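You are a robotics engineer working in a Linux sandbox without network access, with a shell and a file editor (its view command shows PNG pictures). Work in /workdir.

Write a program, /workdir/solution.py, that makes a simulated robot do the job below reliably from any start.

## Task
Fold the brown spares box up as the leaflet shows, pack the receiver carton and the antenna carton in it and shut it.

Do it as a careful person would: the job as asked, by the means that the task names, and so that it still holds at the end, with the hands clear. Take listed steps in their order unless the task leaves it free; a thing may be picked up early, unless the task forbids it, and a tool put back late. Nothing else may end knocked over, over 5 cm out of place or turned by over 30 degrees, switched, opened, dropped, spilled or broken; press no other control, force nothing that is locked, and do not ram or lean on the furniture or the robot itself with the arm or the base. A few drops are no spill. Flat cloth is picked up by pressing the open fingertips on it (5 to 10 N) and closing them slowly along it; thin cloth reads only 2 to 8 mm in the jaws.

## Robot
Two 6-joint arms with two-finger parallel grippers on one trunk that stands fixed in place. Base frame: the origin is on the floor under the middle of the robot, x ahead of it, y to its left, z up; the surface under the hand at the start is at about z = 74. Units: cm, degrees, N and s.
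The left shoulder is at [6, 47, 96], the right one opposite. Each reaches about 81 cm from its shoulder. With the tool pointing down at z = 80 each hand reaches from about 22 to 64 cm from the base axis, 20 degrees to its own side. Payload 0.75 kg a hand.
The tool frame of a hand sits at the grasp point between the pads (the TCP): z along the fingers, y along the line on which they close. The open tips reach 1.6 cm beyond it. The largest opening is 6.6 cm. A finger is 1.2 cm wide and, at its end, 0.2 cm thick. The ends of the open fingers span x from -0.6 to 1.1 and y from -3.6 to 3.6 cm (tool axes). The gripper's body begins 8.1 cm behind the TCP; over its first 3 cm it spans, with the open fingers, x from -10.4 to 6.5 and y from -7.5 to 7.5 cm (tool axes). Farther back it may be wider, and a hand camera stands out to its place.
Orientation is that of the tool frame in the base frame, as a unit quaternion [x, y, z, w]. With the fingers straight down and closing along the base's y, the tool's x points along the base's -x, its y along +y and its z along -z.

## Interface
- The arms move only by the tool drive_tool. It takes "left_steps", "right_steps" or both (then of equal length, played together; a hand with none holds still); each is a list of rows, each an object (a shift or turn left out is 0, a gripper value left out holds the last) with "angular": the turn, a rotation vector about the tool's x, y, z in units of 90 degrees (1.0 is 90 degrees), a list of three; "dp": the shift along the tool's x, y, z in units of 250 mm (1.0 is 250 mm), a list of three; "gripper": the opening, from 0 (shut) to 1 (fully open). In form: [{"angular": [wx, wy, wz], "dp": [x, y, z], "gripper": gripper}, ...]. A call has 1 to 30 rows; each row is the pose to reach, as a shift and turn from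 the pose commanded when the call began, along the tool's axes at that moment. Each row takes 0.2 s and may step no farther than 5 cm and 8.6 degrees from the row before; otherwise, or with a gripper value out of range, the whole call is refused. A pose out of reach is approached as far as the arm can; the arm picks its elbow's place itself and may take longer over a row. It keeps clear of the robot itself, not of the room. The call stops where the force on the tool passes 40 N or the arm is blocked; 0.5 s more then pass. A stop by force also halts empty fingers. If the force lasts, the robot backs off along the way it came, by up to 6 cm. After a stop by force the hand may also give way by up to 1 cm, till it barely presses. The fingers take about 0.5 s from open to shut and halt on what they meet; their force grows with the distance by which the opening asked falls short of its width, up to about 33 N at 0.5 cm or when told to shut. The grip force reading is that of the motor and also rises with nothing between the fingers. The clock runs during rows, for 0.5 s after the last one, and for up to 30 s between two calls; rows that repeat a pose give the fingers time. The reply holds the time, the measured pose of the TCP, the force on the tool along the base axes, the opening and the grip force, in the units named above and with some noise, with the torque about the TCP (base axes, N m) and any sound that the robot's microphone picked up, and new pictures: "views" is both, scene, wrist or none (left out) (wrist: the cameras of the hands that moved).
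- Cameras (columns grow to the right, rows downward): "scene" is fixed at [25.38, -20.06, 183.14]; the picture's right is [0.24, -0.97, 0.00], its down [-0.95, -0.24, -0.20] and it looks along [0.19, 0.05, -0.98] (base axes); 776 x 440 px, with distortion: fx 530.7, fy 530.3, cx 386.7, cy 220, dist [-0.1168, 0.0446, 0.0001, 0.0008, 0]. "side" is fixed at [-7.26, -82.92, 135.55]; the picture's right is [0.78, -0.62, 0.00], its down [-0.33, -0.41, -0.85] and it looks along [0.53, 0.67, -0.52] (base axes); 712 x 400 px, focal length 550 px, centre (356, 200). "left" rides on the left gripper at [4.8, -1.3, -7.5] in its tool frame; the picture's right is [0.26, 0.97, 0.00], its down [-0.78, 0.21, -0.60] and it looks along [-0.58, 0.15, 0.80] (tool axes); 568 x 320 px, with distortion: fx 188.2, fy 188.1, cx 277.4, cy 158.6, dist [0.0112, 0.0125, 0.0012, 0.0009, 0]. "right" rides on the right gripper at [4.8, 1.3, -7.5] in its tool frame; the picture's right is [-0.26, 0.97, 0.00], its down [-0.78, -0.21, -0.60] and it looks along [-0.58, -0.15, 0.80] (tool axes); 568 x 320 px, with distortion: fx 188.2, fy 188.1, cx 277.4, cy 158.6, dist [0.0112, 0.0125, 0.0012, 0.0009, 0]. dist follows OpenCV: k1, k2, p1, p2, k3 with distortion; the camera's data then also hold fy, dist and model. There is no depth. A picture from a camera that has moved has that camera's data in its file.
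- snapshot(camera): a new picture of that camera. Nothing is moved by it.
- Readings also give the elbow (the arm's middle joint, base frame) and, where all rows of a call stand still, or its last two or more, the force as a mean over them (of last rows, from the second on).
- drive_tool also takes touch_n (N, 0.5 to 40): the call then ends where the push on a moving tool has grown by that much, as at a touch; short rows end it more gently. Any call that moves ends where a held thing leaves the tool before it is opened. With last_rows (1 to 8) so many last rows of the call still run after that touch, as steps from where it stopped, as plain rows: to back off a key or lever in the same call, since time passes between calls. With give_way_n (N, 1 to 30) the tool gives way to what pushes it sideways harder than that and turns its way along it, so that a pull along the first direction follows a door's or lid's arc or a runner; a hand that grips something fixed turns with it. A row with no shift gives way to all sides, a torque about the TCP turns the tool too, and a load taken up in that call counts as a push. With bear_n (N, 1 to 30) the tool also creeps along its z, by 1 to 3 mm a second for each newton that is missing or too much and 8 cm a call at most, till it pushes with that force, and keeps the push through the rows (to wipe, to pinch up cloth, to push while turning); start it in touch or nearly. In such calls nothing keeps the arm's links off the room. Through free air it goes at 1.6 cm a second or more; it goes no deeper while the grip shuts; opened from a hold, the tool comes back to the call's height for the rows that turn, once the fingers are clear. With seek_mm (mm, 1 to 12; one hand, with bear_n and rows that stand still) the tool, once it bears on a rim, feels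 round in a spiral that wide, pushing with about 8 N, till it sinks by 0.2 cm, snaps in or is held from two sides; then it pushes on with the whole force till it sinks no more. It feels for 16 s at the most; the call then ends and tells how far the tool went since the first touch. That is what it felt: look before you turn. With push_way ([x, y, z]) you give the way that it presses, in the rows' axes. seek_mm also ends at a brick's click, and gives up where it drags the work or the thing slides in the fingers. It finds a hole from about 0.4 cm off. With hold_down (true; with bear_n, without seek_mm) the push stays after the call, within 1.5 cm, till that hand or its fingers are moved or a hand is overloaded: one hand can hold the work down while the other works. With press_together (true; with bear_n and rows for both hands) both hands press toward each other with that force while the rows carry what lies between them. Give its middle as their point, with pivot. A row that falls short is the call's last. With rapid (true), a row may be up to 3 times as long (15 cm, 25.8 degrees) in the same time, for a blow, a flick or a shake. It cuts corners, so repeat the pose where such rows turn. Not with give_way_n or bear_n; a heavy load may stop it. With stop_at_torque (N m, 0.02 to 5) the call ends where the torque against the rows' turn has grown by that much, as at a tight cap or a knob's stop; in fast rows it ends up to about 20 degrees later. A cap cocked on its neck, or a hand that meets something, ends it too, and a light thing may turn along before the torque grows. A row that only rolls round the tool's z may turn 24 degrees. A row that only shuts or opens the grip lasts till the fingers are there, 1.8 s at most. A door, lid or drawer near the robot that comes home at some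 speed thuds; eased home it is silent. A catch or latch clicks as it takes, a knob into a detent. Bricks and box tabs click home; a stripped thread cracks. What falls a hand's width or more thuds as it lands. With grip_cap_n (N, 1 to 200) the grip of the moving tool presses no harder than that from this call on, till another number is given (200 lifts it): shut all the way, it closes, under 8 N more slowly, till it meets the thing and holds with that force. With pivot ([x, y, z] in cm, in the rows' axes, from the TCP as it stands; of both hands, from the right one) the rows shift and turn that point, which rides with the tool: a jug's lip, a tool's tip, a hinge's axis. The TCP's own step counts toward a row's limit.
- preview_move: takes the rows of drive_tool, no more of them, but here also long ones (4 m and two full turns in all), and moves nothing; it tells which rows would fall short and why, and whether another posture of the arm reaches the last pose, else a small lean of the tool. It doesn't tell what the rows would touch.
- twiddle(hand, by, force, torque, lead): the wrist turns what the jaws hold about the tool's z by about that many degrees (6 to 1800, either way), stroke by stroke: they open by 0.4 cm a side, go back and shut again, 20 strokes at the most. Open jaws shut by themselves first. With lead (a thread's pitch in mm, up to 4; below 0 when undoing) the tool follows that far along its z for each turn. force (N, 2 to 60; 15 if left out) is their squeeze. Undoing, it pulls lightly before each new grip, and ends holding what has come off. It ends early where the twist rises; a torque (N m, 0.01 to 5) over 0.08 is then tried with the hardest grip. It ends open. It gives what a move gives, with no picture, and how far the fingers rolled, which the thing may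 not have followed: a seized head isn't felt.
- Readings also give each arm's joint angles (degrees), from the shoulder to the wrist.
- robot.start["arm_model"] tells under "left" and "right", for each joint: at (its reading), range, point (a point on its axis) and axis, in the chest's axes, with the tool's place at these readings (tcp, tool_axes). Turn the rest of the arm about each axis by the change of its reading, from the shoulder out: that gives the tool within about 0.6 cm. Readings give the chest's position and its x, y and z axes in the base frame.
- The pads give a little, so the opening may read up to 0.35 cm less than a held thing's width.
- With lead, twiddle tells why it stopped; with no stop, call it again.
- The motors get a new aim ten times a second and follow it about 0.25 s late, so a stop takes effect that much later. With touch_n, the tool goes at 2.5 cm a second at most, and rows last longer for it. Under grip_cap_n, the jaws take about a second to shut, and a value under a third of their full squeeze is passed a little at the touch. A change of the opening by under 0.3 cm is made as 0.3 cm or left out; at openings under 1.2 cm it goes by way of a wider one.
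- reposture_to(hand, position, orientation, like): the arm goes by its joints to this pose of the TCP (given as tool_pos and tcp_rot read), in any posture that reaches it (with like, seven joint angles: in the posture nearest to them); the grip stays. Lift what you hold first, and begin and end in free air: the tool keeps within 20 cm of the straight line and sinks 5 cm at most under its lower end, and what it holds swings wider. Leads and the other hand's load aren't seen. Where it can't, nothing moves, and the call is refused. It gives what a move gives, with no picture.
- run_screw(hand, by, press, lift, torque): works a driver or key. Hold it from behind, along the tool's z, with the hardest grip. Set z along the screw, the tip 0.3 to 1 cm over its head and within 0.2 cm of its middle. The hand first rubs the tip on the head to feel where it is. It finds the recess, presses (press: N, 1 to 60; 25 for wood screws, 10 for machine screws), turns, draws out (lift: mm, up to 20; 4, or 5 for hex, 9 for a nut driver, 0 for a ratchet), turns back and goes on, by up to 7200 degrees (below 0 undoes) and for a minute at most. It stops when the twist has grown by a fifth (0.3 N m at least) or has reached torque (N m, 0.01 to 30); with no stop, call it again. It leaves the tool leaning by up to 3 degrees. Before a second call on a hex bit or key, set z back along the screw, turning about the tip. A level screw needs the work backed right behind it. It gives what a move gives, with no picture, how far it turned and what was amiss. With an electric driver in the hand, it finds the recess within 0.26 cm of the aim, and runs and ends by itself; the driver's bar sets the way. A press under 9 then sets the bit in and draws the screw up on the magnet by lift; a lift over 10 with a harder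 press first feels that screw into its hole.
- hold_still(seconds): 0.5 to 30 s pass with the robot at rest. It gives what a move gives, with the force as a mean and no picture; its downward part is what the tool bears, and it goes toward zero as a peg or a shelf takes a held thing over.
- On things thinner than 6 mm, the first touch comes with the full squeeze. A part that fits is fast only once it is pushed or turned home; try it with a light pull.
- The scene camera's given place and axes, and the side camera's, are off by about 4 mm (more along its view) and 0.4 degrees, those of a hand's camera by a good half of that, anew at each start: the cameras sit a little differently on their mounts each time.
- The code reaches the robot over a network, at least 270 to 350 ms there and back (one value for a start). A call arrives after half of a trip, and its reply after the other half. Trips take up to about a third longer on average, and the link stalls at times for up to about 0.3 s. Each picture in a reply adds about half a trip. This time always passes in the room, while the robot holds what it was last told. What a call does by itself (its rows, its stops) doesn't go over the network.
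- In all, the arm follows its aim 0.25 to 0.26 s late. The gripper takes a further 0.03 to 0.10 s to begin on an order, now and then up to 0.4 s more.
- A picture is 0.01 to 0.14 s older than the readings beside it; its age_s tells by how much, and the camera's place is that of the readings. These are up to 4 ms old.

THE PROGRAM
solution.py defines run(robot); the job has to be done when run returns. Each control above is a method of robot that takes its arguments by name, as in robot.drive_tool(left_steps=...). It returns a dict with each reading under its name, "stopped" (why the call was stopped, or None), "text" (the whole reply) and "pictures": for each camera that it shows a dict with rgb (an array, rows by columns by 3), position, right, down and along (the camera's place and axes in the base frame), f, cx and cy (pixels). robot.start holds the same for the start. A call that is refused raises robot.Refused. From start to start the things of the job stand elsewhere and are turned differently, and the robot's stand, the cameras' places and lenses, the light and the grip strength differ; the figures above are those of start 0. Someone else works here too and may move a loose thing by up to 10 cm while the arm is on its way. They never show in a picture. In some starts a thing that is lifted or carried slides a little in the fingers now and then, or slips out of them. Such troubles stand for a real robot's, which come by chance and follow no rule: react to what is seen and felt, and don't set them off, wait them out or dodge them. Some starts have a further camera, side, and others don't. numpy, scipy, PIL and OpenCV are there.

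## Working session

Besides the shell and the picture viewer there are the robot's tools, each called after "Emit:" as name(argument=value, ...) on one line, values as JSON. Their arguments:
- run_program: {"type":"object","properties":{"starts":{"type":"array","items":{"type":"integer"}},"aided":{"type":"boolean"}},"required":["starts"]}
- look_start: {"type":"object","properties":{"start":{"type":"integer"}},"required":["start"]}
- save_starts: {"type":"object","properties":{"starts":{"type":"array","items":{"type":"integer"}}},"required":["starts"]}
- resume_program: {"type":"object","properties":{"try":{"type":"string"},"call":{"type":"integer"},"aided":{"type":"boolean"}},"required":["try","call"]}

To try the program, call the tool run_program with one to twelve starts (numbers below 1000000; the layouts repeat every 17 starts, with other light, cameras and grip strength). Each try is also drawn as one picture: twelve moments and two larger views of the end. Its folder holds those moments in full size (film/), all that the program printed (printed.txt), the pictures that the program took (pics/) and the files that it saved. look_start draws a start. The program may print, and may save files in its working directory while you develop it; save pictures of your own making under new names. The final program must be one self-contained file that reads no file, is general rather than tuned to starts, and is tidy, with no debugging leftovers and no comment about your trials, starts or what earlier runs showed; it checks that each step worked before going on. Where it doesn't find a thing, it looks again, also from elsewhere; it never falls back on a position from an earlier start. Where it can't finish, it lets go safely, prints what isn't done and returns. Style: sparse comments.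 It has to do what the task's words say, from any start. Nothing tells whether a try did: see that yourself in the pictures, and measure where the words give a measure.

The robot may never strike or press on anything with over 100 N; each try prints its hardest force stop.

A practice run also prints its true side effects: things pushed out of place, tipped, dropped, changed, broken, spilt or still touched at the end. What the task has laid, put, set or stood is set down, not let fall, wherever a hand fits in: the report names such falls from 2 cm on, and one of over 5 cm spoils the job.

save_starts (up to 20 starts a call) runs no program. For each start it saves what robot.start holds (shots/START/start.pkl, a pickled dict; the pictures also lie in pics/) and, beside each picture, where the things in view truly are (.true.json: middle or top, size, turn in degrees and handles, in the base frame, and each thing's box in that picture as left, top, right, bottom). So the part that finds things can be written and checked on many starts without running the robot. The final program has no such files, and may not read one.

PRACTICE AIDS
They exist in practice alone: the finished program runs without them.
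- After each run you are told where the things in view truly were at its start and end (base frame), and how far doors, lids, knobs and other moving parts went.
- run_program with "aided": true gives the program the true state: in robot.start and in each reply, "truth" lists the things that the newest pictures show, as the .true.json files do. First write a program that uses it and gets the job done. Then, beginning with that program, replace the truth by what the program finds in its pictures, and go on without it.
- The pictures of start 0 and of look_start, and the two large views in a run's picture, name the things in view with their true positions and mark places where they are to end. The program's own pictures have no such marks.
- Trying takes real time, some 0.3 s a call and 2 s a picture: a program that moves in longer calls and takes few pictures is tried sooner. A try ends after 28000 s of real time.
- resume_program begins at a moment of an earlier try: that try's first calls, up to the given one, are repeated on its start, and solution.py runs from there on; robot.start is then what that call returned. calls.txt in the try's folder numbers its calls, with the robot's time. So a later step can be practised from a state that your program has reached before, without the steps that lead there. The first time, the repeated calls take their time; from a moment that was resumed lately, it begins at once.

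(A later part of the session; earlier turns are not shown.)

```bash
cd /workdir; cat dev/shade.py dev/cart.py dev/hand.py dev/aid.py
```

```text
RAYS = GRID + np.random.default_rng(0).uniform(-0.5, 0.5, GRID.shape) * [STEP, STEP, 0]
CUT = {k: ~np.any([covers(j, (a + b) / 2 + 0.05 * n, 0.01) for j in PANELS], 0) for k, (a, b, n) in RIMS.items()}
def render(box, eye, ground):
    """Draws the box's brightness (log, relative to the table) over the ground, on the table's grid as seen from the eye."""
    tone = ground.copy(); nearest = np.full(tone.shape, np.inf)
    for k, (R, t) in box.frames().items():
        a, _, n = RIMS[k]; C = a @ R.T + t - eye
        C = cell(eye + C * (TABLE - eye[2]) / np.minimum(C[:, 2:], -1)).astype(int)
        part = tuple(map(slice, np.maximum(C.min(0) - 3, 0), np.maximum(C.max(0) + 5, 0)))
        N = np.vstack([Z, -Z, n]) @ R.T; rate = (RAYS[part] - eye) @ N.T
        m = (np.r_[CARD / 2, CARD / 2, np.sum(a * n, 1)] + N @ (t - eye)) / rate
        enter = np.where(rate < 0, m, 0); depth = enter.max(-1)
        hit = (depth < np.where(rate > 0, m, np.inf).min(-1)) & (depth < nearest[part])
        shade = np.where(np.r_[0, 0, CUT[k]], -0.45, -0.23 - 0.65 * np.clip(1 - N[:, 2], 0, 1) ** 1.7)
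        nearest[part][hit] = depth[hit]; tone[part][hit] = shade[enter.argmax(-1)[hit]]
    return tone
def slopes(tone, blur):
    tone = cv2.GaussianBlur(tone, (0, 0), blur); G = cv2.merge([cv2.Sobel(tone, -1, 1, 0), cv2.Sobel(tone, -1, 0, 1)]) / 8
    return G / (np.hypot(G[..., :1], G[..., 1:]) + 0.1)
def summit(a, b, c): return np.clip((a - c) / min(2 * (a - 2 * b + c), -1e-9), -1, 1)
def table_edge(view):
    M = Map(view); bare = np.mean(M.warm & (M.lum > -0.4), 1)[:140]
    return GRID[np.argmax(bare[6:] - bare[:-6]) + 3, 0, 0]
class Sight:
    """A picture of the table, to be matched with drawings of the box."""
    def __init__(s, view, edge):
        M = Map(view); s.view = view; s.ground = np.float32(-1.2 * (GRID[..., 0] < edge))
        hand = cv2.dilate(np.uint8(~M.seen | ((M.red < -0.12) | (M.yellow < -0.2) | (M.lum < -1.8)) & (s.ground == 0)), np.ones((7, 7)))
        deck = view.p[0] + (DECK_X - view.p[0]) * (view.p[2] - TABLE) / (view.p[2] - DECK_Z)
        s.clear = np.float32(hand == 0)[..., None]; s.off_edge = np.float32((abs(GRID[..., :1] - edge) > 1.6) & (GRID[..., :1] > deck + 1))
        s.slopes = slopes(np.float32(M.lum), 0.5) * s.clear * s.off_edge
    def drawn(s, box): return slopes(render(box, s.view.p, s.ground), 0.95) * s.off_edge
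    def shifted(s, box, reach):
        """The best match (1 is perfect) of the box within reach of its place, and that place."""
        G = s.drawn(box); x, y, w, h = cv2.boundingRect(np.uint8(G.any(-1))); r = int(reach / STEP)
        near = cv2.copyMakeBorder(s.slopes, r, r, r, r, cv2.BORDER_CONSTANT)[y:y + h + 2 * r, x:x + w + 2 * r]
        S = cv2.matchTemplate(near, G[y:y + h, x:x + w], cv2.TM_CCORR) / np.sum(G * G)
        i, j = np.add(np.unravel_index(np.argmax(S[1:-1, 1:-1]), (2 * r - 1,) * 2), 1)
        return S[i, j], box.x + (i - r + summit(*S[i - 1:i + 2, j])) * STEP, box.y + (j - r + summit(*S[i, j - 1:j + 2])) * STEP, box.yaw
    def find(s, box, reach, turn):
        for reach, turn, step in (reach, turn, 2), (1.5, 2.4, 0.8), (0.8, 0.6, 0.2):
            score, *place = max(s.shifted(Blank(box.x, box.y, box.yaw + a, box.fold), reach) for a in np.arange(-turn, turn + 0.01, step))
            box = Blank(*place, box.fold)
        return box, score
    def misfit(s, box): return np.sum((s.drawn(box) * s.clear - s.slopes) ** 2)
def likeliest(sights, box, folds, inertia=0):
    """The box with the one of these folds that fits the pictures best; it stays as it is unless that fits better by inertia."""
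    boxes = [box] + [box.folded(fold) for fold in folds]
    return boxes[np.argmin([sum(sight.misfit(b) for sight in sights) - inertia * (b is box) for b in boxes])]
CARTONS = {'receiver': (9.2, 5.2), 'antenna': (12.0, 4.2)}
THICK = 1.6
IN_REACH = np.linalg.norm(GRID[..., :2] - SH['left'][:2], axis=-1) < 72
def tint_of(M, name):
    """How much each place of the map looks like this carton's top, glare included."""
    if name == 'antenna':
        glare = np.clip((-M.red - 0.02) / 0.04, 0, 0.8) * (M.lum > -0.15) * (M.yellow > -0.32)
        yellow = np.clip((M.yellow - M.red - 0.06) / 0.1, 0, 1) * (M.red < np.maximum(0.06, 0.2 * M.yellow))
        return np.maximum(glare, yellow * (M.lum + M.yellow > -1))
    blue = -M.yellow - M.red; black = (M.lum + blue < -0.4) & (blue < 0.8)
    return np.where(black, -1, np.clip((blue - 0.12) / 0.15, 0, 1))
def search_carton(view, name, near=None, reach=14):
    """The carton's place, found by its colour, size and stripe, and how well it matches (1 is perfect)."""
    M = Map(view, THICK / 2); tint = tint_of(M, name)
    tint, clutter = (cv2.GaussianBlur(np.float32(a), (0, 0), 1.2) for a in (tint * M.seen, np.maximum(tint, ~M.warm)))
    allowed = IN_REACH if near is None else np.linalg.norm(GRID - near.c, axis=-1) < reach
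    Q = np.stack(np.mgrid[-34:35, -34:35, :1], -1)[:, :, 0] * STEP; found = []
    mean = lambda image, patch: cv2.filter2D(image, -1, patch / patch.sum())
    for yaw in range(0, 180, 3):
        P = (Q @ rz(yaw))[..., :2]; out = np.max(abs(P) - np.divide(CARTONS[name], 2), -1)
        inside, ring = np.clip(0.5 - out / STEP, 0, 1), np.clip(0.5 - (abs(out - 0.8) - 0.6) / STEP, 0, 1)
        S = mean(tint, inside) - mean(clutter, ring)
        if name == 'antenna':
            bands = [[mean(M.lum, inside * (abs(end * P[..., 0] - x) < 0.45)) for x in (2.5, 3.85, 5.2)] for end in (1, -1)]
            S -= np.clip(0.2 - np.max([np.minimum(a, c) - b for a, b, c in bands], 0), 0, 0.2)
        i = np.unravel_index(np.argmax(S * allowed), S.shape); found.append((S[i], *GRID[i][:2], yaw))
    score, x, y, yaw = max(found)
    return Blank(x, y, yaw), score
def neighbour(view, name, carton):
    """The other carton, if it lies where a finger has to go down beside this one."""
    other_name, = CARTONS.keys() - {name}; other, score = search_carton(view, other_name, carton, 11)
    fingers = np.array([other.local(carton.W(0, u * (CARTONS[name][1] / 2 + 0.8), 0))[:2] for u in (1, -1)])
    if score > 0.4 and np.any(np.all(abs(fingers) < np.divide(CARTONS[other_name], 2) + 0.5, 1)): return other
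OPEN = 6.6
AHEAD, TO_FRONT, TO_LID = (0, -1), (1, 0), (-1, 0)
def lean(ax, ay, jaw=AHEAD): return frame([-td(ax), -td(ay), -1], [jaw[0], jaw[1], 0])
class Hand:
    """One hand, with places given for a fingertip (k: -1 or 1, 0 between them) in the frame of the box or another thing."""
    def __init__(s, job, h, thing=None): s.job, s.B, s.h, s.thing = job, job.B, h, thing
    def on(s, thing): return Hand(s.job, s.h, thing)
    @property
    def w(s): return s.B.last[s.h + '_grip_width']
    @property
    def squeeze(s): return s.B.last[s.h + '_grasp_force']
    def tip(s, k=0):
        p, R = s.B.pose(s.h)
        return (s.thing or s.job.box).local(p + R @ [0.4, k * s.w / 2, 1.6])
    def at(s, P, R, k=0, w=None, grip=None, F=(0, 0, 0), **o):
        box = s.thing or s.job.box; R = box.R @ R
        if grip is not None: o['g'] = grip / OPEN
        if w is None: w = s.w if grip is None else grip
        return box.W(*P) - R @ [0.4, k * w / 2, 1.6], R, {**o, 'F': box.R @ np.array(F, float)}
    def reaches(s, P, R, spare=1.0): return s.B.reaches(s.h, *s.at(P, R)[:2], spare)
    def go(s, *way, **kw): return s.B.go(**{s.h: list(way)}, **kw)
    def travel(s, p, R, o={}, z=88):
        p0, R0, _ = s.B.aim[s.h]; up = lambda p: np.append(p[:2], max(p[2], z))
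        qa, qb = ik(s.h, up(p0), R0), ik(s.h, up(p), R)
        n = int(max(np.linalg.norm(up(p) - up(p0)) / 3.5, np.abs(qb - qa).max() / 6.5)) + 1
        way = [(up(a), b, {'v': 4.4}) for a, b in (fk(s.h, q) for q in np.linspace(qa, qb, n + 1))]
        s.go((up(p0), R0), *way[:-1], (up(p), R, o), (p, R), w=7.5, hold=2, free=True)
    def land(s, P, R, k=0, force=2):
        if s.thing is None: s.job.confirm()
        s.go(s.at(np.add(P, 1.0 * Z), R, k), v=1, hold=2, free=True)
        s.go(s.at(np.add(P, 0.6 * Z), R, k), v=.2, hold=2, free=True)
        s.go(s.at(np.add(P, -0.3 * Z), R, k), v=.4, hold=1)
        s.B.aim[s.h] = s.B.pose(s.h) + (-3 * Z,)
        s.go(s.at(s.tip(k), R, k, F=-force * Z), hold=1)
    def hold(s, P, R, w=1.5, force=15):
        s.travel(*s.at(np.add(P, 8 * Z), R, grip=w)); s.land(P, R, force=force)
    def lift(s, dz=2):
        p, R = s.B.pose(s.h); s.go((p, R), (p + dz * Z, s.B.aim[s.h][1]), v=1)
    def back_off(s, far):
        p, R = s.B.aim[s.h][:2]; s.go((p - far * R[:, 2], R), v=1.5, grip_cap_n=200)
    def let_go(s):
        p, R = s.B.pose(s.h)
        if p[2] > 98: return
        s.go((p, R, {'g': 1} if s.w > 0.4 else {}), hold=4)
        s.lift(2); s.back_off(6)
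    def park(s):
        home = np.array([28, 42 if s.h == 'left' else -46, 102.])
        if np.linalg.norm(s.B.aim[s.h][0] - home) < 1: return
        if s.B.aim[s.h][2].any(): s.lift()
        s.travel(home, DOWN)
SHORT = {'right side': ('side', 1), 'left side': ('side', -1), 'right front ear': ('ear', 1, -1), 'right back ear': ('ear', 1, 1), 'left front ear': ('ear', -1, -1), 'left back ear': ('ear', -1, 1),
         'front wall': 'front', 'wall top': 'top', 'inner wall': 'inner', 'back wall': 'back', 'lid': 'lid', 'right lid wing': ('wing', 1), 'left lid wing': ('wing', -1), 'lid flap': 'flap'}
def nick(k): return k[:3] if isinstance(k, str) else k[0][0].upper() + 'NF'[k[1] < 0] + ('' if len(k) < 3 else 'bf'[k[2] < 0])
def true_state(r):
    T = {t['name']: t for t in r.get('truth', [])}
    return T.get('brown spares box'), {SHORT[n[17:]]: t['now'] for n, t in T.items() if 'now' in t and n[17:] in SHORT}, T
STATE = None; LAST = None; STEPMAP = {}
def dbg(*a):
    with open('dbg.txt', 'a') as f: print(*a, file=f)
def tell(J, tag=''):
    b, f, _ = true_state(J.B.last); e = ''
    if b:
        d = J.box.R.T @ (np.array(b['centre']) - J.box.c); e = f"({b['centre'][0]},{b['centre'][1]},{b['yaw'] % 360:.0f}) d({d[0]:.1f},{d[1]:.1f},{(b['yaw'] - J.box.yaw + 180) % 360 - 180:.0f})" + (f" t{b['tilt']}" if b['tilt'] else '')
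    dbg(f'[{len(J.B.log)-1}]', tag, '|', e, ' '.join(f'{nick(k)}={f[k]:.0f}' for k in SHORT.values() if abs(f.get(k, 0)) > 1.5))
def peek(J, cam, tag=''):
    if not J.box or not J.B.last.get('truth'): return
    J.B.call('snapshot', camera=cam); J.B.log[-1][2]['box'] = vars(J.box.folded({})); tell(J, tag)
def stash(J, i):
    J.B.log[-1][2]['state'] = pickle.dumps((J.B.cmd, J.B.aim, J.B.dq, J.B.side, J.eyes.error, J.box and vars(J.box), J.edge, {k: vars(c) for k, c in J.cartons.items()}, i))
def unstash(J):
    if not STATE: return 0
    i, state, last = STATE; J.B.log *= i + 1; J.B.last.update(last)
    J.B.cmd, J.B.aim, J.B.dq, J.B.side, J.eyes.error, b, J.edge, cs, i = pickle.loads(state); J.box = Blank(**b); J.cartons = {k: Blank(**c) for k, c in cs.items()}
    if len(J.B.dq['left']) == 6:
        for h in SH: J.B.dq[h] = np.append(J.B.dq[h], [0, 0, 0]); J.eyes.error[h] = np.append(J.eyes.error[h], [0, 0, 0])
    if J.box.fold.get('front', 0) > 45: J.B.sounds.append('click')
    return i if len(STEPMAP) == 0 else STEPMAP[i]
```

```bash
cd /workdir; sed -n 1,235p dev/job.py
```

```text
WORK_X, SIDES_Y, FRONT_Y, LID_Y = 38.5, -8, 1, 8
SPOTS = {'receiver': 53, 'antenna': 43}
LOW, HIGH = 2.6, 8.6
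GRIP_X = -4
SEATS = {'receiver': 3.1, 'antenna': -2.8}
def spring_back(angle): return 0.64 * angle - 8.8
def front_point(a, b, c, d=4.4):
    """A point on the outer face of the inner wall, d from its crease, with the three front creases at a, b and c."""
    P = np.array([0, -8.7, CARD / 2])
    for r, t in ((5.68, a), (0.72, a + b), (d, a + b + c), (CARD / 2, a + b + c - 90)): P += r * np.array([0, -cd(t), sd(t)])
    return P
def lid_point(a, b=0, d=16.34, c=0, r=0):
    """A point on the outer face of the lid (d along it) or its flap (r), with the back, lid and flap creases at a, b and c."""
    P = np.array([0, 8.65, CARD / 2])
    for length, t in ((5.71, a), (d, a + b), (r, a + b + c), (CARD / 2, a + b + c - 90)): P += length * np.array([0, cd(t), sd(t)])
    return P
def guesses(crease):
    pairs = [dict(back=a, lid=b) for a in range(0, 91, 15) for b in range(0, 91, 15)]
    return [{crease: a} for a in range(0, 91, 10)] + pairs * (crease == 'lid')
class Job:
    def __init__(s, robot):
        s.B = Bot(robot); s.eyes = Eyes(s.B); s.L, s.R = Hand(s, 'left'), Hand(s, 'right')
        s.box = s.edge = s.sight = s.carried = None; s.cartons = {}; s.tries = 0
    @property
    def inner_x(s): return max(34, s.edge + 10)
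    def park(s): s.L.park(); s.R.park()
    def survey(s):
        """Pictures of the table: first the scene camera's, then the hands' from above."""
        s.park(); yield s.eyes.take('scene')
        for H, y in (s.L, 20), (s.R, -20):
            H.travel(np.array([30, y, 105.]), DOWN); view = s.eyes.take(H.h); H.park(); yield view
    def locate(s):
        """Finds the box near its last place, else anywhere, else with the hands' cameras."""
        searches = [(s.box, 13, 14)] * bool(s.box) + [(Blank(50, -10, 180, s.box and s.box.fold), 35, 180)]; best = 0.3, None
        for view in s.survey():
            s.edge = s.edge or table_edge(view); s.sight = Sight(view, s.edge)
            for search in searches:
                box, score = s.sight.find(*search); score *= 1 if view.cam == 'scene' else 0.4
                if score > best[0]: best = score, box
                if score > 0.45: break
            s.score = best[0] #D
            if best[1]: return best[1]
        raise Stopped('the box is not in sight')
    def look(s, *creases):
        """Finds the box, and checks these creases against the picture."""
        box = s.locate()
        for _ in range(3):
            s.box = box
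            for k in creases: box = likeliest([s.sight], box, guesses(k), 15)
            if box is s.box: break
            box = s.sight.find(box, 2, 2)[0]
        s.B.log[-1][2]['box'] = vars(s.box.folded({})); tell(s, f'look {s.score:.2f} ' + ' '.join(f'{nick(k)}:{s.box.fold.get(k, 0):.0f}' for k in creases if len(creases) < 5)) #D
    def confirm(s):
        """Before the first touch: is the box still where it was seen?"""
        if any(force.any() for _, _, force in s.B.aim.values()): return
        sight = Sight(s.eyes.take('scene'), s.edge)
        dbg(f'  [{len(s.B.log) - 1}] confirm {sight.find(s.box, 12, 6)[1]:.2f} {sight.shifted(s.box, 0.75)[0]:.2f}') #D
        if sight.find(s.box, 12, 6)[1] > sight.shifted(s.box, 0.75)[0] + 0.12: raise Stopped('the box was moved')
    def angle(s, k): return s.box.fold.get(k, 0)
    def expect(s, creases, angle):
        """Looks whether the creases have come to rest at about this angle."""
        s.box.fold.update(dict.fromkeys(creases, angle)); s.look(*creases)
        if min(map(s.angle, creases)) < 45: raise Stopped('the card did not stay folded')
    def recover(s):
        if s.carried: s.put_back()
        for H in s.R, s.L, s.R:
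            with suppress(Stopped): H.let_go(); H.park()
        s.park()
    def calibrate(s, every):
        before = s.box; views = []
        poses = [(jaw, x, y, *tilt) for jaw, x, y in ((TO_FRONT, 0, 10), (AHEAD, 4, 12), (TO_LID, 0, 4)) for tilt in ((-22, 0, 10), (22, -22, 15), (0, 25, 12))]
        for H in (s.R, s.L):
            for jaw, x, y, ax, ay, z in poses[::every]:
                for shift in range(0, 33, 2):
                    p, R, o = H.at((x, y - 12 * (H is s.L), z), lean(ax, ay - 15 * (H is s.L), jaw), grip=OPEN)
                    p[:2] += shift * unit(SH[H.h][:2] + [20, 0] - p[:2]); p[0] = max(p[0], 31)
                    if s.B.reaches(H.h, p, R):
                        H.travel(p, R, o, z=90); views.append(s.eyes.take(H.h)); break
            H.park()
        s.look()
        if np.linalg.norm(s.box.c - before.c) > 0.5 or abs(s.box.yaw - before.yaw) > 1.5: raise Stopped('the box was moved')
        view = s.eyes.take('scene'); s.box = s.eyes.calibrate([view] + views, s.box); s.edge = table_edge(view)
        dbg('  edge', s.edge, 'dense', s.box.local(Sight(view, s.edge).find(s.box, 2, 2)[0].c)) #D
        tell(s, 'calibrated') #D
    def find_carton(s, name):
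        sure = 0.7 if name == 'receiver' else 0.55; found = []
        for view in s.survey():
            c, score = search_carton(view, name); found.append((score, len(found), c))
            dbg(f'[{len(s.B.log) - 1}] {view.cam} {name} {c.x:.1f} {c.y:.1f} {c.yaw} {score:.2f}') #D
            if score > sure: break
        score, _, c = max(found)
        if score < sure - 0.2: raise Stopped(f'the {name} carton is not in sight')
        s.cartons[name] = c
    def in_box(s, c): return s.angle('front') > 45 and np.abs(s.box.local(c.c)).max() < 8
    def approach(s, name):
        """Brings the left hand over a carton that it can grip; gives the carton's place."""
        R = lean(0, 0); grippable = lambda c: s.L.on(c).reaches((0, 0, 0.6), R)
        for _ in range(6):
            if name not in s.cartons: s.find_carton(name)
            c = s.cartons.pop(name); c.yaw = (c.yaw - 90) % 180 + 90; boxed = s.in_box(c)
            if not grippable(c):
                goals = [Blank(*(c.c + far * unit([34, 30, TABLE] - c.c))[:2], c.yaw) for far in range(2, 14)]
                s.drag(c, next((b for a, b in zip(goals, goals[1:]) if grippable(a)), goals[-1]).c); continue
            if boxed and np.linalg.norm(c.c - s.box.c) > 3.6:
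                s.R.hold((0, 11.5, CARD), lean(0, 25)); s.drag(c, s.box.c); continue
            s.L.travel(*s.L.on(c).at((3.5, 0, 9), R, grip=CARTONS[name][1] + 1.4)); view = s.eyes.take('left')
            seen, score = search_carton(view, name, c)
            t = true_state(s.B.last)[2].get(name + ' carton'); dbg(f'[{len(s.B.log) - 1}] hover {name} {seen.x:.1f} {seen.y:.1f} {seen.yaw} {score:.2f}', t and (t['centre'], t['yaw'] % 180)) #D
            if score < (0.25 if boxed else 0.42): continue
            seen.yaw = (seen.yaw - c.yaw + 90) % 180 - 90 + c.yaw
            if np.linalg.norm(seen.c - c.c) > 2 or abs(seen.yaw - c.yaw) > 20: s.cartons[name] = seen
            elif not boxed and (other := neighbour(view, name, seen)): s.drag(seen, seen.c + 3 * unit(seen.c - other.c))
            else: return seen
        raise Stopped(f'the {name} carton does not stay put')
    def fetch(s, name):
        """Takes a carton by its long sides with the left hand and lifts it clear."""
        c = s.approach(name); H = s.L.on(c); R = lean(0, 0); floor = CARD * s.in_box(c)
        H.go(H.at((0, 0, 7), R), H.at((0, 0, 2.5), R), v=2, hold=2, free=True)
        H.go(H.at((0, 0, floor + 0.45), R), v=0.7, hold=2)
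        H.go(H.at((0, 0, floor + 0.45), R, grip=0), hold=5, grip_cap_n=15)
        peek(s, H.h, f'gripped {H.w} {H.squeeze} {H.tip()}') #D
        s.carried = name; s.carry(c, HIGH if floor else LOW)
        return c
    def carry(s, place, height):
        """Moves the held carton level to above this place, and checks that it is still held."""
        H = s.L.on(place); name = s.carried
        try:
            H.go(H.at((0, 0, height), lean(0, 0)), v=2.5 if height > 2 else 1, hold=2, carry=True, free=True)
        finally:
            if abs(H.w - CARTONS[name][1]) > 0.6: s.carried = None
        if not s.carried: raise Stopped(f'the {name} carton is not in the jaws')
    def drag(s, c, goal):
        """Slides a carton that can't be gripped where it lies."""
        H = s.L.on(Blank(c.x, c.y, 180)); way = H.thing.local(goal); ori = lambda a: rot(np.cross(Z, way), a) @ lean(0, 0)
        tilt = next((a for a in range(0, 50, 5) if all(H.reaches((0, 0, z), ori(a)) for z in (THICK, 9))), 50)
        H.hold((0, 0, THICK), ori(tilt), 0, 5)
        H.go(H.at(H.tip() + way, ori(max(tilt - 15, 0)), F=-5 * Z), v=1, hold=2, free=True); H.lift()
    def set_down(s, place, floor):
        H = s.L.on(place); R = lean(0, 0); P = np.array([0, 0, floor + 0.45]); name = s.carried
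        s.carry(place, floor + 1.25); s.carried = None
        H.go(H.at(P - 0.15 * Z, R), v=0.4, hold=1)
        peek(s, H.h, f'down {H.w} {H.squeeze} {H.tip()}') #D
        H.go(H.at(P, R, grip=CARTONS[name][1] + 0.7), hold=3)
        H.go(H.at(P + 2 * Z, R), v=0.7, grip_cap_n=200); H.go(H.at(P + 9 * Z, R), v=2, hold=1, free=True)
        s.cartons[name] = place
    def put_back(s):
        """Carries the held carton to its spot beside the work."""
        x, y, z = s.B.pose('left')[0]; spot = Blank(max(30, s.edge + 8.5), SPOTS[s.carried], 180)
        height = HIGH if z > TABLE + 6 or s.in_box(Blank(x, y, 0)) else LOW
        for place in Blank(x, y, 180), Blank(spot.x, y, 180), spot: s.carry(place, height)
        s.set_down(spot, 0)
    def put_aside(s, name):
        s.fetch(name); s.put_back()
    def slide(s, x, y):
        H = s.R; R = lean(0, 10)
        for _ in range(3):
            if np.hypot(s.box.x - x, s.box.y - y) < 1.2: break
            H.hold((0, 3, CARD), R, 1.5, 8)
            P = H.tip(); s.box.x, s.box.y = x, y
            for _ in range(2): H.go(H.at(P, R, F=-8 * Z), v=1.2, hold=2, free=True)
            s.look()
    def place_box(s, x, y):
        s.slide(x, y)
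        for _ in range(3):
            if abs(s.box.yaw % 360 - 180) < 6: break
            s.square(); s.slide(x, y)
    def lay_out(s):
        s.look(); s.place_box(s.inner_x, SIDES_Y)
    def square(s):
        """Turns the box square under two fingers."""
        b = s.box; inward = lambda y: (-np.clip(28 - b.W(0, y, 0)[0], 0, 6), y, CARD)
        if s.angle('front') > 45: grips = [(s.L, (0, -1.5, CARD), lean(0, -10), 5), (s.R, inward(22), lean(0, 10), 10)]
        else: grips = [(s.L, inward(-17), lean(0, -15), 6), (s.R, inward(11.5), lean(0, 10), 9)]
        for H, P, R, force in grips: H.hold(P, R, 1.5, force)
        steps = [Blank(b.x, b.y, a) for a in np.linspace(b.yaw % 360, 180, 8)]
        ways = {H.h: [H.on(b).at(H.tip(), R, F=-force * Z, n=2) for b in steps] for H, P, R, force in grips}
        s.B.go(**ways, hold=2, free=True)
        for _ in range(2): s.B.go(**{h: way[-1:] for h, way in ways.items()}, hold=1, free=True)
        s.box = steps[-1].folded(b.fold); s.look()
    def pinch(s, H, edge, out, jaws, span, top=42):
        """Starts a crease: grips the panel between its edge and the card beyond the crease, and rolls it up."""
        out = np.array([*out, 0.]); axis = np.cross(out, Z); w = min(span + 0.9, OPEN)
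        start = np.array([*edge, CARD]) - (w - 0.3) * out; N = -19 * Z - 4 * out
        ori = lambda a: rot(axis, a - np.degrees(0.33 / w) + (0, 1.5, -1.5, 3)[s.tries]) @ lean(0, 0, jaw)
        for jaw in jaws:
            if all(H.reaches(start + 3 * out, ori(a), 0) for a in (0, top)): break
        k = np.sign(np.dot(out[:2], jaw))
        H.travel(*H.at(start + 7 * Z, ori(0), -k, grip=w))
        peek(s, H.h, f'hover {jaw}') #D
        H.land(start, ori(0), -k, 19); P = H.tip(-k)
        H.go(H.at(P, ori(0), -k, w - 0.35, grip=w - 1.05, F=N), hold=4, grip_cap_n=11)
        log = [P - start, H.w, H.squeeze] #D
        for a in np.arange(6, top + 1, 6):
            P[2] = H.tip(-k)[2]
            H.go(H.at(P, ori(a), -k, H.w, grip=w - 1.4 if a == 30 else None, F=N), w=3, hold=1, grip_cap_n=11 if a < 24 else 8)
            log.append((H.w, H.squeeze)) #D
            if H.squeeze < 1.5: break
        peek(s, H.h, f'rolled {H.tip(-k) - start} {log}') #D
        P = H.tip(-k)
        H.go(H.at(P, ori(a), -k, F=-3 * Z, n=3), H.at(P + 0.6 * Z, ori(a), -k, grip=OPEN, n=2), hold=1)
        H.go(H.at(P + 3 * Z - out, ori(a - 10), -k), H.at(P + 7 * Z, ori(0), -k), v=1.5, grip_cap_n=200)
        if a < 36: raise Stopped('the card slipped out of the pinch')
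    def side(s, u):
        s.place_box(s.inner_x if u < 0 else WORK_X, SIDES_Y)
        if s.angle(('side', u)) < 25:
            s.pinch(s.R, (13.85 * u, 4), (u, 0), [TO_FRONT, TO_LID], 5.7); s.box.fold['side', u] = 19; s.look()
        H = s.R; k = -u; R = lean(0, 15, TO_LID); y = 3
        s.L.hold((0, -6, CARD), lean(0, -35, TO_FRONT), force=18)
        def way(a):
            r = 5.7 if a < 90 else 4.4; drop = 1.3 * (a < 90)
            return (u * (8.15 + r * cd(a) + .15 * sd(a)), y, 0.15 + r * sd(a) - .15 * cd(a) - drop)
        H.travel(*H.at((u * 14.6, y, 7), R, k, grip=OPEN))
        H.go(H.at((u * 14.6, y, 0.6), R, k), v=1.5, hold=2, free=True)
        H.go(H.at(way(17), R, k, F=-5 * u * X), v=.5, hold=2)
        H.go(*[H.at(way(a), R, k, F=-5 * u * X) for a in (30, 45, 60)], v=.6, hold=1)
        H.go(H.at(way(80), R, k), H.at(way(90), R, k), H.at(way(105), R, k), v=1, hold=1, free=True)
        peek(s, H.h, f'mid {H.tip(k) - way(105)}') #D
        H.go(H.at(way(120), R, k), v=1, hold=1, free=True)
        for _ in range(3): H.go(H.at(way(134), R, k), hold=2, free=True)
        s.B.call('hold_still', seconds=3)
        peek(s, H.h, f'over {H.tip(k) - way(134)}') #D
        H.go(*[H.at(way(a), R, k) for a in (120, 105, 90)], H.at((u * 10.7, y, 4.8), R, k), H.at((u * 10.7, y, 8), R, k), v=1.5)
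        s.expect([('side', u)], 74)
    def start_inner(s):
        s.place_box(WORK_X - 0.5, FRONT_Y)
        s.pinch(s.L, (0, -20.6), (0, -1), [AHEAD], 5.7); s.box.fold['inner'] = 15; s.look()
    def ear(s, H, u, v, start, top):
        side = 89 if start else 74; R = lean(-u * max(0, (top - 150) + (side - 85)), 40 * v, (v, 0))
        def way(a, off=0.45, t=0.9):
            r = np.interp(a, [90, 148], [5.2, 4.6])
            e = r * cd(a) + off * sd(a); n = r * sd(a) - off * cd(a)
            return np.array([u * (8.15 + t * cd(side) - n * sd(side)), v * (8.35 + e), max(1.1, 0.15 + t * sd(side) + n * cd(side))])
        P = way(start, 2.4 if start else 3.8)
        H.travel(*H.at(P + 7 * Z, R, grip=0)); H.go(H.at(P, R), v=1.5, hold=1, free=True)
        H.go(*[H.at(way(a), R) for a in range(start, top - 10, 15)], v=1, hold=1, free=True)
```

```bash
cd /workdir; sed -n 236,460p dev/job.py
```

```text
        H.go(H.at(way(top), R), hold=3, free=True)
        peek(s, H.h, f'ear {H.tip() - way(top)}') #D
        H.go(*[H.at(way(a), R) for a in (145, 130, 115, 100, 85, 70)], H.at(way(70) + 6 * Z, R), v=1.5)
    def ears(s, v):
        if v > 0: H = s.R; s.L.hold((0, -4, CARD), lean(0, -35))
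        else: H = s.L; s.R.hold((0, 11.5, CARD), lean(0, 25))
        for u in (1, -1):
            if s.angle(('ear', u, v)) < 60: s.ear(H, u, v, 0, 146)
        s.expect([('ear', u, v) for u in (1, -1)], 79)
    def raise_front(s):
        H = s.L; k = -1; way = front_point; R = lean(0, -50)
        s.R.hold((0, 3, CARD), lean(0, 25, TO_LID), 0, 12)
        H.travel(*H.at((0, -22, 7), R, k, grip=0)); H.go(H.at((0, -22, 0.7), R, k), v=1.5, hold=2, free=True)
        H.go(H.at((0, -19.3, 0.7), R, k), *[H.at(way(*a), R, k) for a in ((15, 3, 20), (30, 4, 22), (45, 5, 23), (65, 6, 24), (82, 6, 24))], v=.8, hold=1, free=True)
        peek(s, H.h, 'up') #D
        H.go(*[H.at(way(*a), R, k) for a in ((65, 3, 18), (45, 0, 14), (30, 0, 14))], v=1.5, hold=1, free=True)
        s.R.lift(8); s.box.fold.update(front=39, inner=16)
        peek(s, H.h, 'rest') #D
    def front(s):
        H = s.L; R = lean(0, -42); way = lambda *angles, **more: H.at(front_point(*angles, 2.8) + GRIP_X * X, R, -1, **more)
        if s.angle('inner') > 45: raise Stopped('the inner wall is bent out of shape')
        s.raise_front(); s.brace()
        H.go(way(30, 0, 14, grip=0), way(42, 0, 14), way(55, 3, 18), way(62, 4, 20, grip=6, n=8), way(75, 6, 24, w=6), way(89, 9, 28, w=6), v=.8, hold=1, free=True)
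        peek(s, H.h, 'up') #D
        H.go(way(90, 25, 36, n=6), hold=1)
        s.box.fold.update(front=40, top=25, inner=90); s.roll()
        if not s.B.heard('click'): s.seat_tabs()
        s.R.lift(6); s.R.park()
        for w in (2, 3, 5): H.go(H.at((GRIP_X, -9.4 + w / 2, 1.5), lean(0, 0), grip=w, n=2), hold=1)
        peek(s, H.h, f'open {H.w} {H.tip()} {H.squeeze}') #D
        H.lift(8)
        if not s.B.heard('click'): raise Stopped('the tabs did not click')
        s.box.fold.update({('side', u): 89 for u in (1, -1)}, front=90, top=88, inner=92)
        s.box.fold.update({('ear', u, -1): 90 for u in (1, -1)}); s.expect(['front'], 90)
    def brace(s):
        """Holds both sides upright by drawing the back ears together under the right hand's fingers."""
        H = s.R; R = lean(0, 60, TO_FRONT); at = lambda z, **more: H.at((0, 4.2, z), R, **more)
        stroke = (5.6, 6.6, 3), (5.2, 6.6, 6), (4.9, 5.8, 7), (4.6, 5.0, 8), (4.3, 4.2, 10), (4.2, 3.5, 12), (4.1, 2.9, 13), (4.0, 2.5, 14)
        H.travel(*at(11, grip=OPEN)); H.go(at(7.5), v=0.7, hold=2, free=True)
        peek(s, H.h, f'above {H.tip()}') #D
        H.go(*[at(z, grip=w, F=-f * Z, n=n) for z, w, f in stroke for n in (3, 2)], hold=1)
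        peek(s, H.h, f'braced {H.tip()} {H.w} {H.squeeze}') #D
    def straddle(s, b, c, d, tilt, **more):
        """The left hand's pose with one fingertip on the inner wall and the other outside the upright front wall."""
        P = front_point(89.5, b, c, d)
        return s.L.at(P + GRIP_X * X, lean(0, -tilt), -1, grip=min((P[1] + 9.0) / cd(tilt), 6), **more)
    def roll(s):
        """Rolls the inner wall over the ears and squeezes it to the front wall."""
        H = s.L
        for pose in (50, 40, 2.8, 40), (72, 42, 2.8, 25), (85, 45, 3.4, 10), (88, 48, 4.4, 3), (88, 55, 5, 0):
            H.go(s.straddle(*pose, n=6), hold=1)
        peek(s, H.h, f'rolled {H.tip(-1) - front_point(89.5, *pose[:3])} {H.w} {H.squeeze}') #D
        for w in (3.6, 2.9, 2.2, 1.5, 0.9, 0, 0):
            H.go(H.at((GRIP_X, -8.85 + max(w, 1) / 2, 2), lean(0, 0), grip=w, n=2), hold=2)
        peek(s, H.h, f'shut {H.w} {H.tip()} {H.squeeze}') #D
        s.box = s.box.moved((H.tip()[1] + 8.35) * Y)
    def seat_tabs(s):
        """While the left hand keeps the wall shut and strokes it downward, the right hand presses on its top till the tabs click."""
        L, H = s.L, s.R.on(s.box); R = lean(36, 18, TO_FRONT); P = np.array([4.8, -8.1, 6.3])
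        H.lift(5); H.travel(*H.at(P + Z - 8 * R[:, 2], R, grip=0)); H.land(P, R, force=8); P, Q = H.tip(), L.tip()
        peek(s, H.h, f'landed {P} {Q}') #D
        for force in 18, 24, 28, 28:
            L.go(L.at(Q, lean(0, 0), grip=0, w=1), hold=3, grip_cap_n=8)
            s.B.go(left=[L.at(Q - 0.5 * Z, lean(0, 0), F=-12 * Z)], right=[H.at(P, R, F=-force * Z)], hold=6)
            peek(s, H.h, f'pressed {H.tip()} {s.B.last["right_wrist_force"]} {L.tip()} {s.B.last["left_wrist_force"]} {L.squeeze}') #D
            if s.B.heard('click'): break
            L.go(L.at(L.tip(), lean(0, 0), grip=0, w=1), hold=3, grip_cap_n=200); Q = L.tip()
            peek(s, L.h, f'squeezed {L.w} {L.squeeze}') #D
        H.lift(1); H.back_off(8)
    def steady(s, force=10): s.L.hold((0, -7.3, 6.0), lean(0, -50), 0, force)
    def square_ears(s):
        s.steady()
        for u in (1, -1): s.ear(s.R, u, 1, 55, 162)
        s.expect([('ear', u, 1) for u in (1, -1)], 89)
    def start_flap(s):
        s.place_box(s.inner_x, LID_Y)
        s.pinch(s.R, (0, 35.6), (0, 1), [AHEAD], 4.9); s.box.fold['flap'] = 21; s.look()
    def back(s):
        s.square_ears(); s.start_flap()
        H = s.R; R = lean(0, 50); k = 1; way = lid_point; s.steady()
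        H.travel(*H.at((0, 37, 7), R, k, grip=0)); H.go(H.at((0, 37, 0.7), R, k), v=1.5, hold=2, free=True)
        H.go(H.at((0, 34, 0.7), R, k), *[H.at(way(a, 3, c=22, r=3), R, k) for a in (8, 16, 24, 32)], v=1.2, hold=1, free=True)
        H.go(*[H.at(way(a, 3, c=22, r=3), R, k) for a in range(40, 97, 8)], v=2, hold=1, free=True)
        seen = likeliest([Sight(s.eyes.take('scene'), s.edge)], s.box, [dict(back=88, lid=12), dict(back=14, lid=80), dict(back=0, lid=0)])
        tell(s, f"up {seen.fold.get('back')}") #D
        H.go(*[H.at(way(a, 3, c=22, r=3), R, k) for a in range(88, 23, -8)], v=2.5, hold=1, free=True)
        P = H.tip(k); H.go(H.at(P + 5 * Y, R, k), H.at(P + 5 * Y + 12 * Z, R, k))
        R = lean(0, 0); inside = lambda a: way(a, 0, 8) + 0.3 * Z
        H.go(H.at(inside(45) + 14 * Z, R), H.at(inside(45) + 4 * Z, R), *[H.at(inside(a), R) for a in (45, 30, 15, 6)], v=2, hold=1, free=True)
        H.land(inside(0), R, force=6); H.lift(12); s.look()
        if seen.fold.get('back') != 88: raise Stopped('the back wall did not rise')
    def over(s, hinge, out, jaw, top, tilt, span=4.9):
        H = s.R; out = np.array([*out, 0.]); k = np.sign(np.dot(out[:2], jaw)); R = lean(0, tilt, jaw); hinge = np.array([*hinge, 0.15])
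        def way(a):
            r = span if a < 90 else span - 1.1
            return hinge + (r * cd(a) + .15 * sd(a)) * out + (r * sd(a) - .15 * cd(a) - 1.1 * (a < 90) + 0.3 * (a < 20)) * Z
        P = hinge + (span + 0.8) * out
        H.travel(*H.at(P + 7 * Z, R, k, grip=OPEN))
        H.go(H.at(P + 0.45 * Z, R, k), v=1.5, hold=2, free=True)
        H.go(H.at(way(17), R, k, F=-5 * out), v=.5, hold=2)
        H.go(*[H.at(way(a), R, k, F=-5 * out) for a in (30, 45, 60)], v=.6, hold=1)
        H.go(*[H.at(way(a), R, k) for a in np.arange(80, top - 4, 12)], v=1, hold=1, free=True)
        for _ in range(2): H.go(H.at(way(top), R, k), hold=2, free=True)
        peek(s, H.h, f'over {H.tip(k) - way(top)}') #D
        H.go(*[H.at(way(a), R, k) for a in np.arange(top - 15, spring_back(top) - 16, -15)], v=1.5)
        H.go(H.at(H.tip(k) + 0.7 * out, R, k), H.at(H.tip(k) + 0.7 * out + 5 * Z, R, k), v=1.5)
    def hold_lid(s): s.L.hold((0, 16.5, CARD), lean(0, -31, TO_FRONT), force=18)
    def wing(s, u):
        s.place_box(s.inner_x if u < 0 else WORK_X, LID_Y)
        if s.angle(('wing', u)) < 25:
            s.pinch(s.R, (12.6 * u, 24), (u, 0), [TO_FRONT, TO_LID][::-u], 4.9); s.box.fold['wing', u] = 20; s.look()
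        s.hold_lid(); s.over((7.7 * u, 24), (u, 0), TO_LID, 160, 15); s.expect([('wing', u)], 91)
    def flap(s):
        if s.angle('flap') < 10 and s.tries > 1: s.start_flap()
        s.hold_lid(); s.over((0, 30.7), (0, 1), AHEAD, 107, 0)
        s.R.go(s.R.at((0, 40, 9), lean(0, 0)), hold=2)
        close = Sight(s.eyes.take('right'), s.edge); s.box.fold['flap'] = 55; s.look()
        fits = [(close.misfit(s.box.moved(d * Y).folded({'flap': a})), a) for a in (0, 20, 45, 50, 55) for d in (-0.4, 0, 0.4)]
        s.box.fold['flap'] = min(fits)[1]
        tell(s, f"flap {s.angle('flap')} {np.int32(np.min(np.reshape(fits, (5, 3, 2))[..., 0], 1) - min(fits)[0])}") #D
        if s.angle('flap') < 40: raise Stopped('the flap did not stay folded')
    def pack(s, name):
        at = lambda y: s.box.moved(y * Y); seat = SEATS[name]
        if not s.in_box(s.fetch(name)):
            s.carry(at(-16), LOW); s.confirm(); s.carry(at(-16), HIGH)
        s.carry(at(seat), HIGH); s.set_down(at(seat), CARD); s.look()
        c, score = search_carton(s.sight.view, name, s.box, 8); del s.cartons[name]
        t = true_state(s.B.last)[2].get(name + ' carton'); dbg('  carton', s.box.local(c.c), c.yaw, score, t and (s.box.local(t['centre']), t['yaw'] - s.box.yaw, t['tilt'])) #D
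        if score < 0.25 or np.linalg.norm(c.c - at(seat).c) > 2: raise Stopped(f'the {name} carton is not in its place')
    def rear(s):
        """Lifts the lid by its flap till the back wall stands, and lets it down to where it now rests."""
        H = s.R; R = lean(0, 50); way = lambda t: H.at(lid_point(min(t, 90), max(t - 90, 3), c=62, r=2), R, 1)
        H.travel(*H.at((0, 36, 7), R, 1, grip=0)); H.go(H.at((0, 35, 1.5), R, 1), v=1.5, hold=2, free=True)
        H.go(*map(way, range(0, 33, 8)), v=1.2, hold=1, free=True)
        H.go(*map(way, range(40, 105, 8)), v=2, hold=2, free=True)
        peek(s, 'scene', 'up') #D
        H.go(*map(way, range(96, 19, -8)), v=2, hold=1, free=True)
        peek(s, 'scene', 'rest') #D
    def take_lid(s):
        """Raises the lid from behind, and cups its crease: one fingertip on the lid, the other behind the back wall."""
        H = s.R; way = lambda a, b, d, tilt=55, **more: H.at(lid_point(a, b, d), lean(0, tilt), 1, **more)
        if s.angle('back') + s.angle('lid') < 35: s.rear()
        else: H.travel(*way(22, 0, 19, grip=0))
        H.go(way(16, 0, 18), way(16, 0, 13), v=2, hold=1, free=True)
        H.go(*[way(a, a / 6, 12.5) for a in range(20, 91, 10)], v=2, hold=1, free=True)
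        peek(s, 'scene', 'up') #D
        H.go(way(90, 28, 10, 45), way(90, 32, 5.2, 35), v=1.5, hold=1, free=True)
        peek(s, 'scene', 'bent') #D
        H.go(s.cup(50), s.cup(40), s.cup(28), v=.4, hold=2, free=True)
    def cup(s, phi, **more):
        P = lid_point(89, 91 - phi, 5.2)
        return s.R.at(P, lean(0, 35), 1, grip=min((8.95 - P[1]) / cd(35), OPEN), **more)
    def watch_lid(s, lids, flaps):
        """Measures the box, its lid and its flap while the right hand holds them."""
        sight = Sight(s.eyes.take('scene'), s.edge); box = s.box.folded(dict(back=90, lid=np.mean(lids), flap=flaps[0]))
        if likeliest([sight], box, [dict(back=a, lid=b) for a in (10, 30, 50) for b in (5, 20, 40)], 30) is not box: raise Stopped('the lid slipped off the finger')
        for _ in range(2):
            box = sight.find(box, 2, 2)[0]
            box = likeliest([sight], box, [dict(lid=a, flap=c) for a in lids for c in flaps])
        s.box = box
        s.B.log[-1][2]['box'] = vars(s.box.folded({})); tell(s, f"watch {s.angle('lid')} {s.angle('flap')}") #D
    def tuck(s):
        """One left finger leads the flap's edge over the front wall and into the tray, while the right hand lowers the lid."""
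        L, R = s.L, s.R; horn = lambda y, z, **more: L.at((0, y, z), lean(0, -27), -1, grip=3.2, **more)
        R.go(s.cup(24), v=.3, hold=2, free=True)
        L.go(horn(-15, 8.6), hold=2, free=True)
        s.watch_lid(range(58, 76, 3), [55])
        s.B.go(left=[horn(-12, 8.6)], right=[s.cup(24)], v=1, hold=2, free=True)
        L.go(horn(-10.9, 8.5), horn(-9.9, 7.6), horn(-8.9, 6.9), horn(-7.4, 6.6, F=2 * Y), v=.5, hold=2)
        peek(s, 'scene', f'horn {L.tip(-1)}') #D
        s.B.go(left=[horn(-7.3, 5.2, F=Y, n=7)], right=[s.cup(13, n=7)], hold=2)
        peek(s, 'scene', f'in {L.tip(-1)}') #D
        R.go(s.cup(7), v=.2, hold=2)
        peek(s, 'scene', f'in {L.tip(-1)}') #D
        L.go(horn(-8.1, 6.4), horn(-9.5, 7.2), v=.4); L.go(horn(-17, 8.6), v=2)
        s.watch_lid(range(68, 90, 4), [90, 55, 35])
        return s.angle('flap') > 70
    def shut(s):
        L, R = s.L, s.R; s.box.fold['flap'] = 57
        s.steady(); s.take_lid()
        L.lift(1); L.go(L.at((0, -13.5, 7.8), lean(0, -45)), v=1.5)
        if not any(s.tuck() for _ in range(3)): raise Stopped('the flap did not go in')
        T = lean(0, -15)
        L.go(L.at((0, -14, 14), T, grip=0), L.at((0, -6, 11), T), hold=1, free=True); L.go(L.at((0, -6.3, 6.0), T, F=-2 * Z), v=.3, hold=3)
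        peek(s, 'scene', f'shut {L.tip()}') #D
        R.go(R.at(R.tip() + [0, 3, 4], lean(0, 35), grip=OPEN)); R.park(); L.lift(5); L.park()
        s.B.call('hold_still', seconds=3); s.box.fold.update(back=90, lid=90, flap=90); s.look('back', 'lid')
        if min(s.angle('back'), s.angle('lid')) < 85: raise Stopped('the lid sprang open')
    def steps(s):
        return [('find the blank', s.look), ('learn the arms\' errors', s.calibrate, 2),
                ('put the receiver carton aside', s.put_aside, 'receiver'), ('put the antenna carton aside', s.put_aside, 'antenna'),
                ('lay the blank square', s.lay_out), ('learn the arms\' errors', s.calibrate, 1),
                ('fold the far side up', s.side, -1), ('fold the near side up', s.side, 1), ('start the inner wall', s.start_inner),
                ('fold the back ears in', s.ears, 1), ('fold the front ears in', s.ears, -1), ('roll the front wall over', s.front),
                ('fold the back wall up', s.back), ('fold the far wing in', s.wing, -1), ('fold the near wing in', s.wing, 1), ('fold the flap in', s.flap),
                ('pack the receiver carton', s.pack, 'receiver'), ('pack the antenna carton', s.pack, 'antenna'), ('shut the lid', s.shut)]
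    def attempt(s, what, step, *args):
        for s.tries in range(4):
            try:
                if s.tries:
                    s.recover(); s.look(*[k for k in PANELS if k not in ('base', 'top', 'flap')])
                    dbg('  believed', {nick(k): a for k, a in s.box.fold.items()}) #D
                step(*args)
                return True
            except Stopped as why:
                print(f'Trouble ({what}): {why}')
                dbg(f'!! [{len(s.B.log) - 1}] {why}'); peek(s, 'scene') #D
        return False
def run(robot):
    job = Job(robot); steps = job.steps()
    first = unstash(job) #D
    for i, step in enumerate(steps):
        if i < first: continue #D
        stash(job, i); dbg(f'== [{len(job.B.log) - 1}] {step[0]}'); job.B.save() #D
        if not job.attempt(*step):
            print('Not done:', ', '.join(what for what, *_ in steps[i:]))
            try: job.recover()
            except Stopped as why: print('The hands could not be parked:', why)
            break
        if i == LAST: break #D
    job.B.save() #D
```

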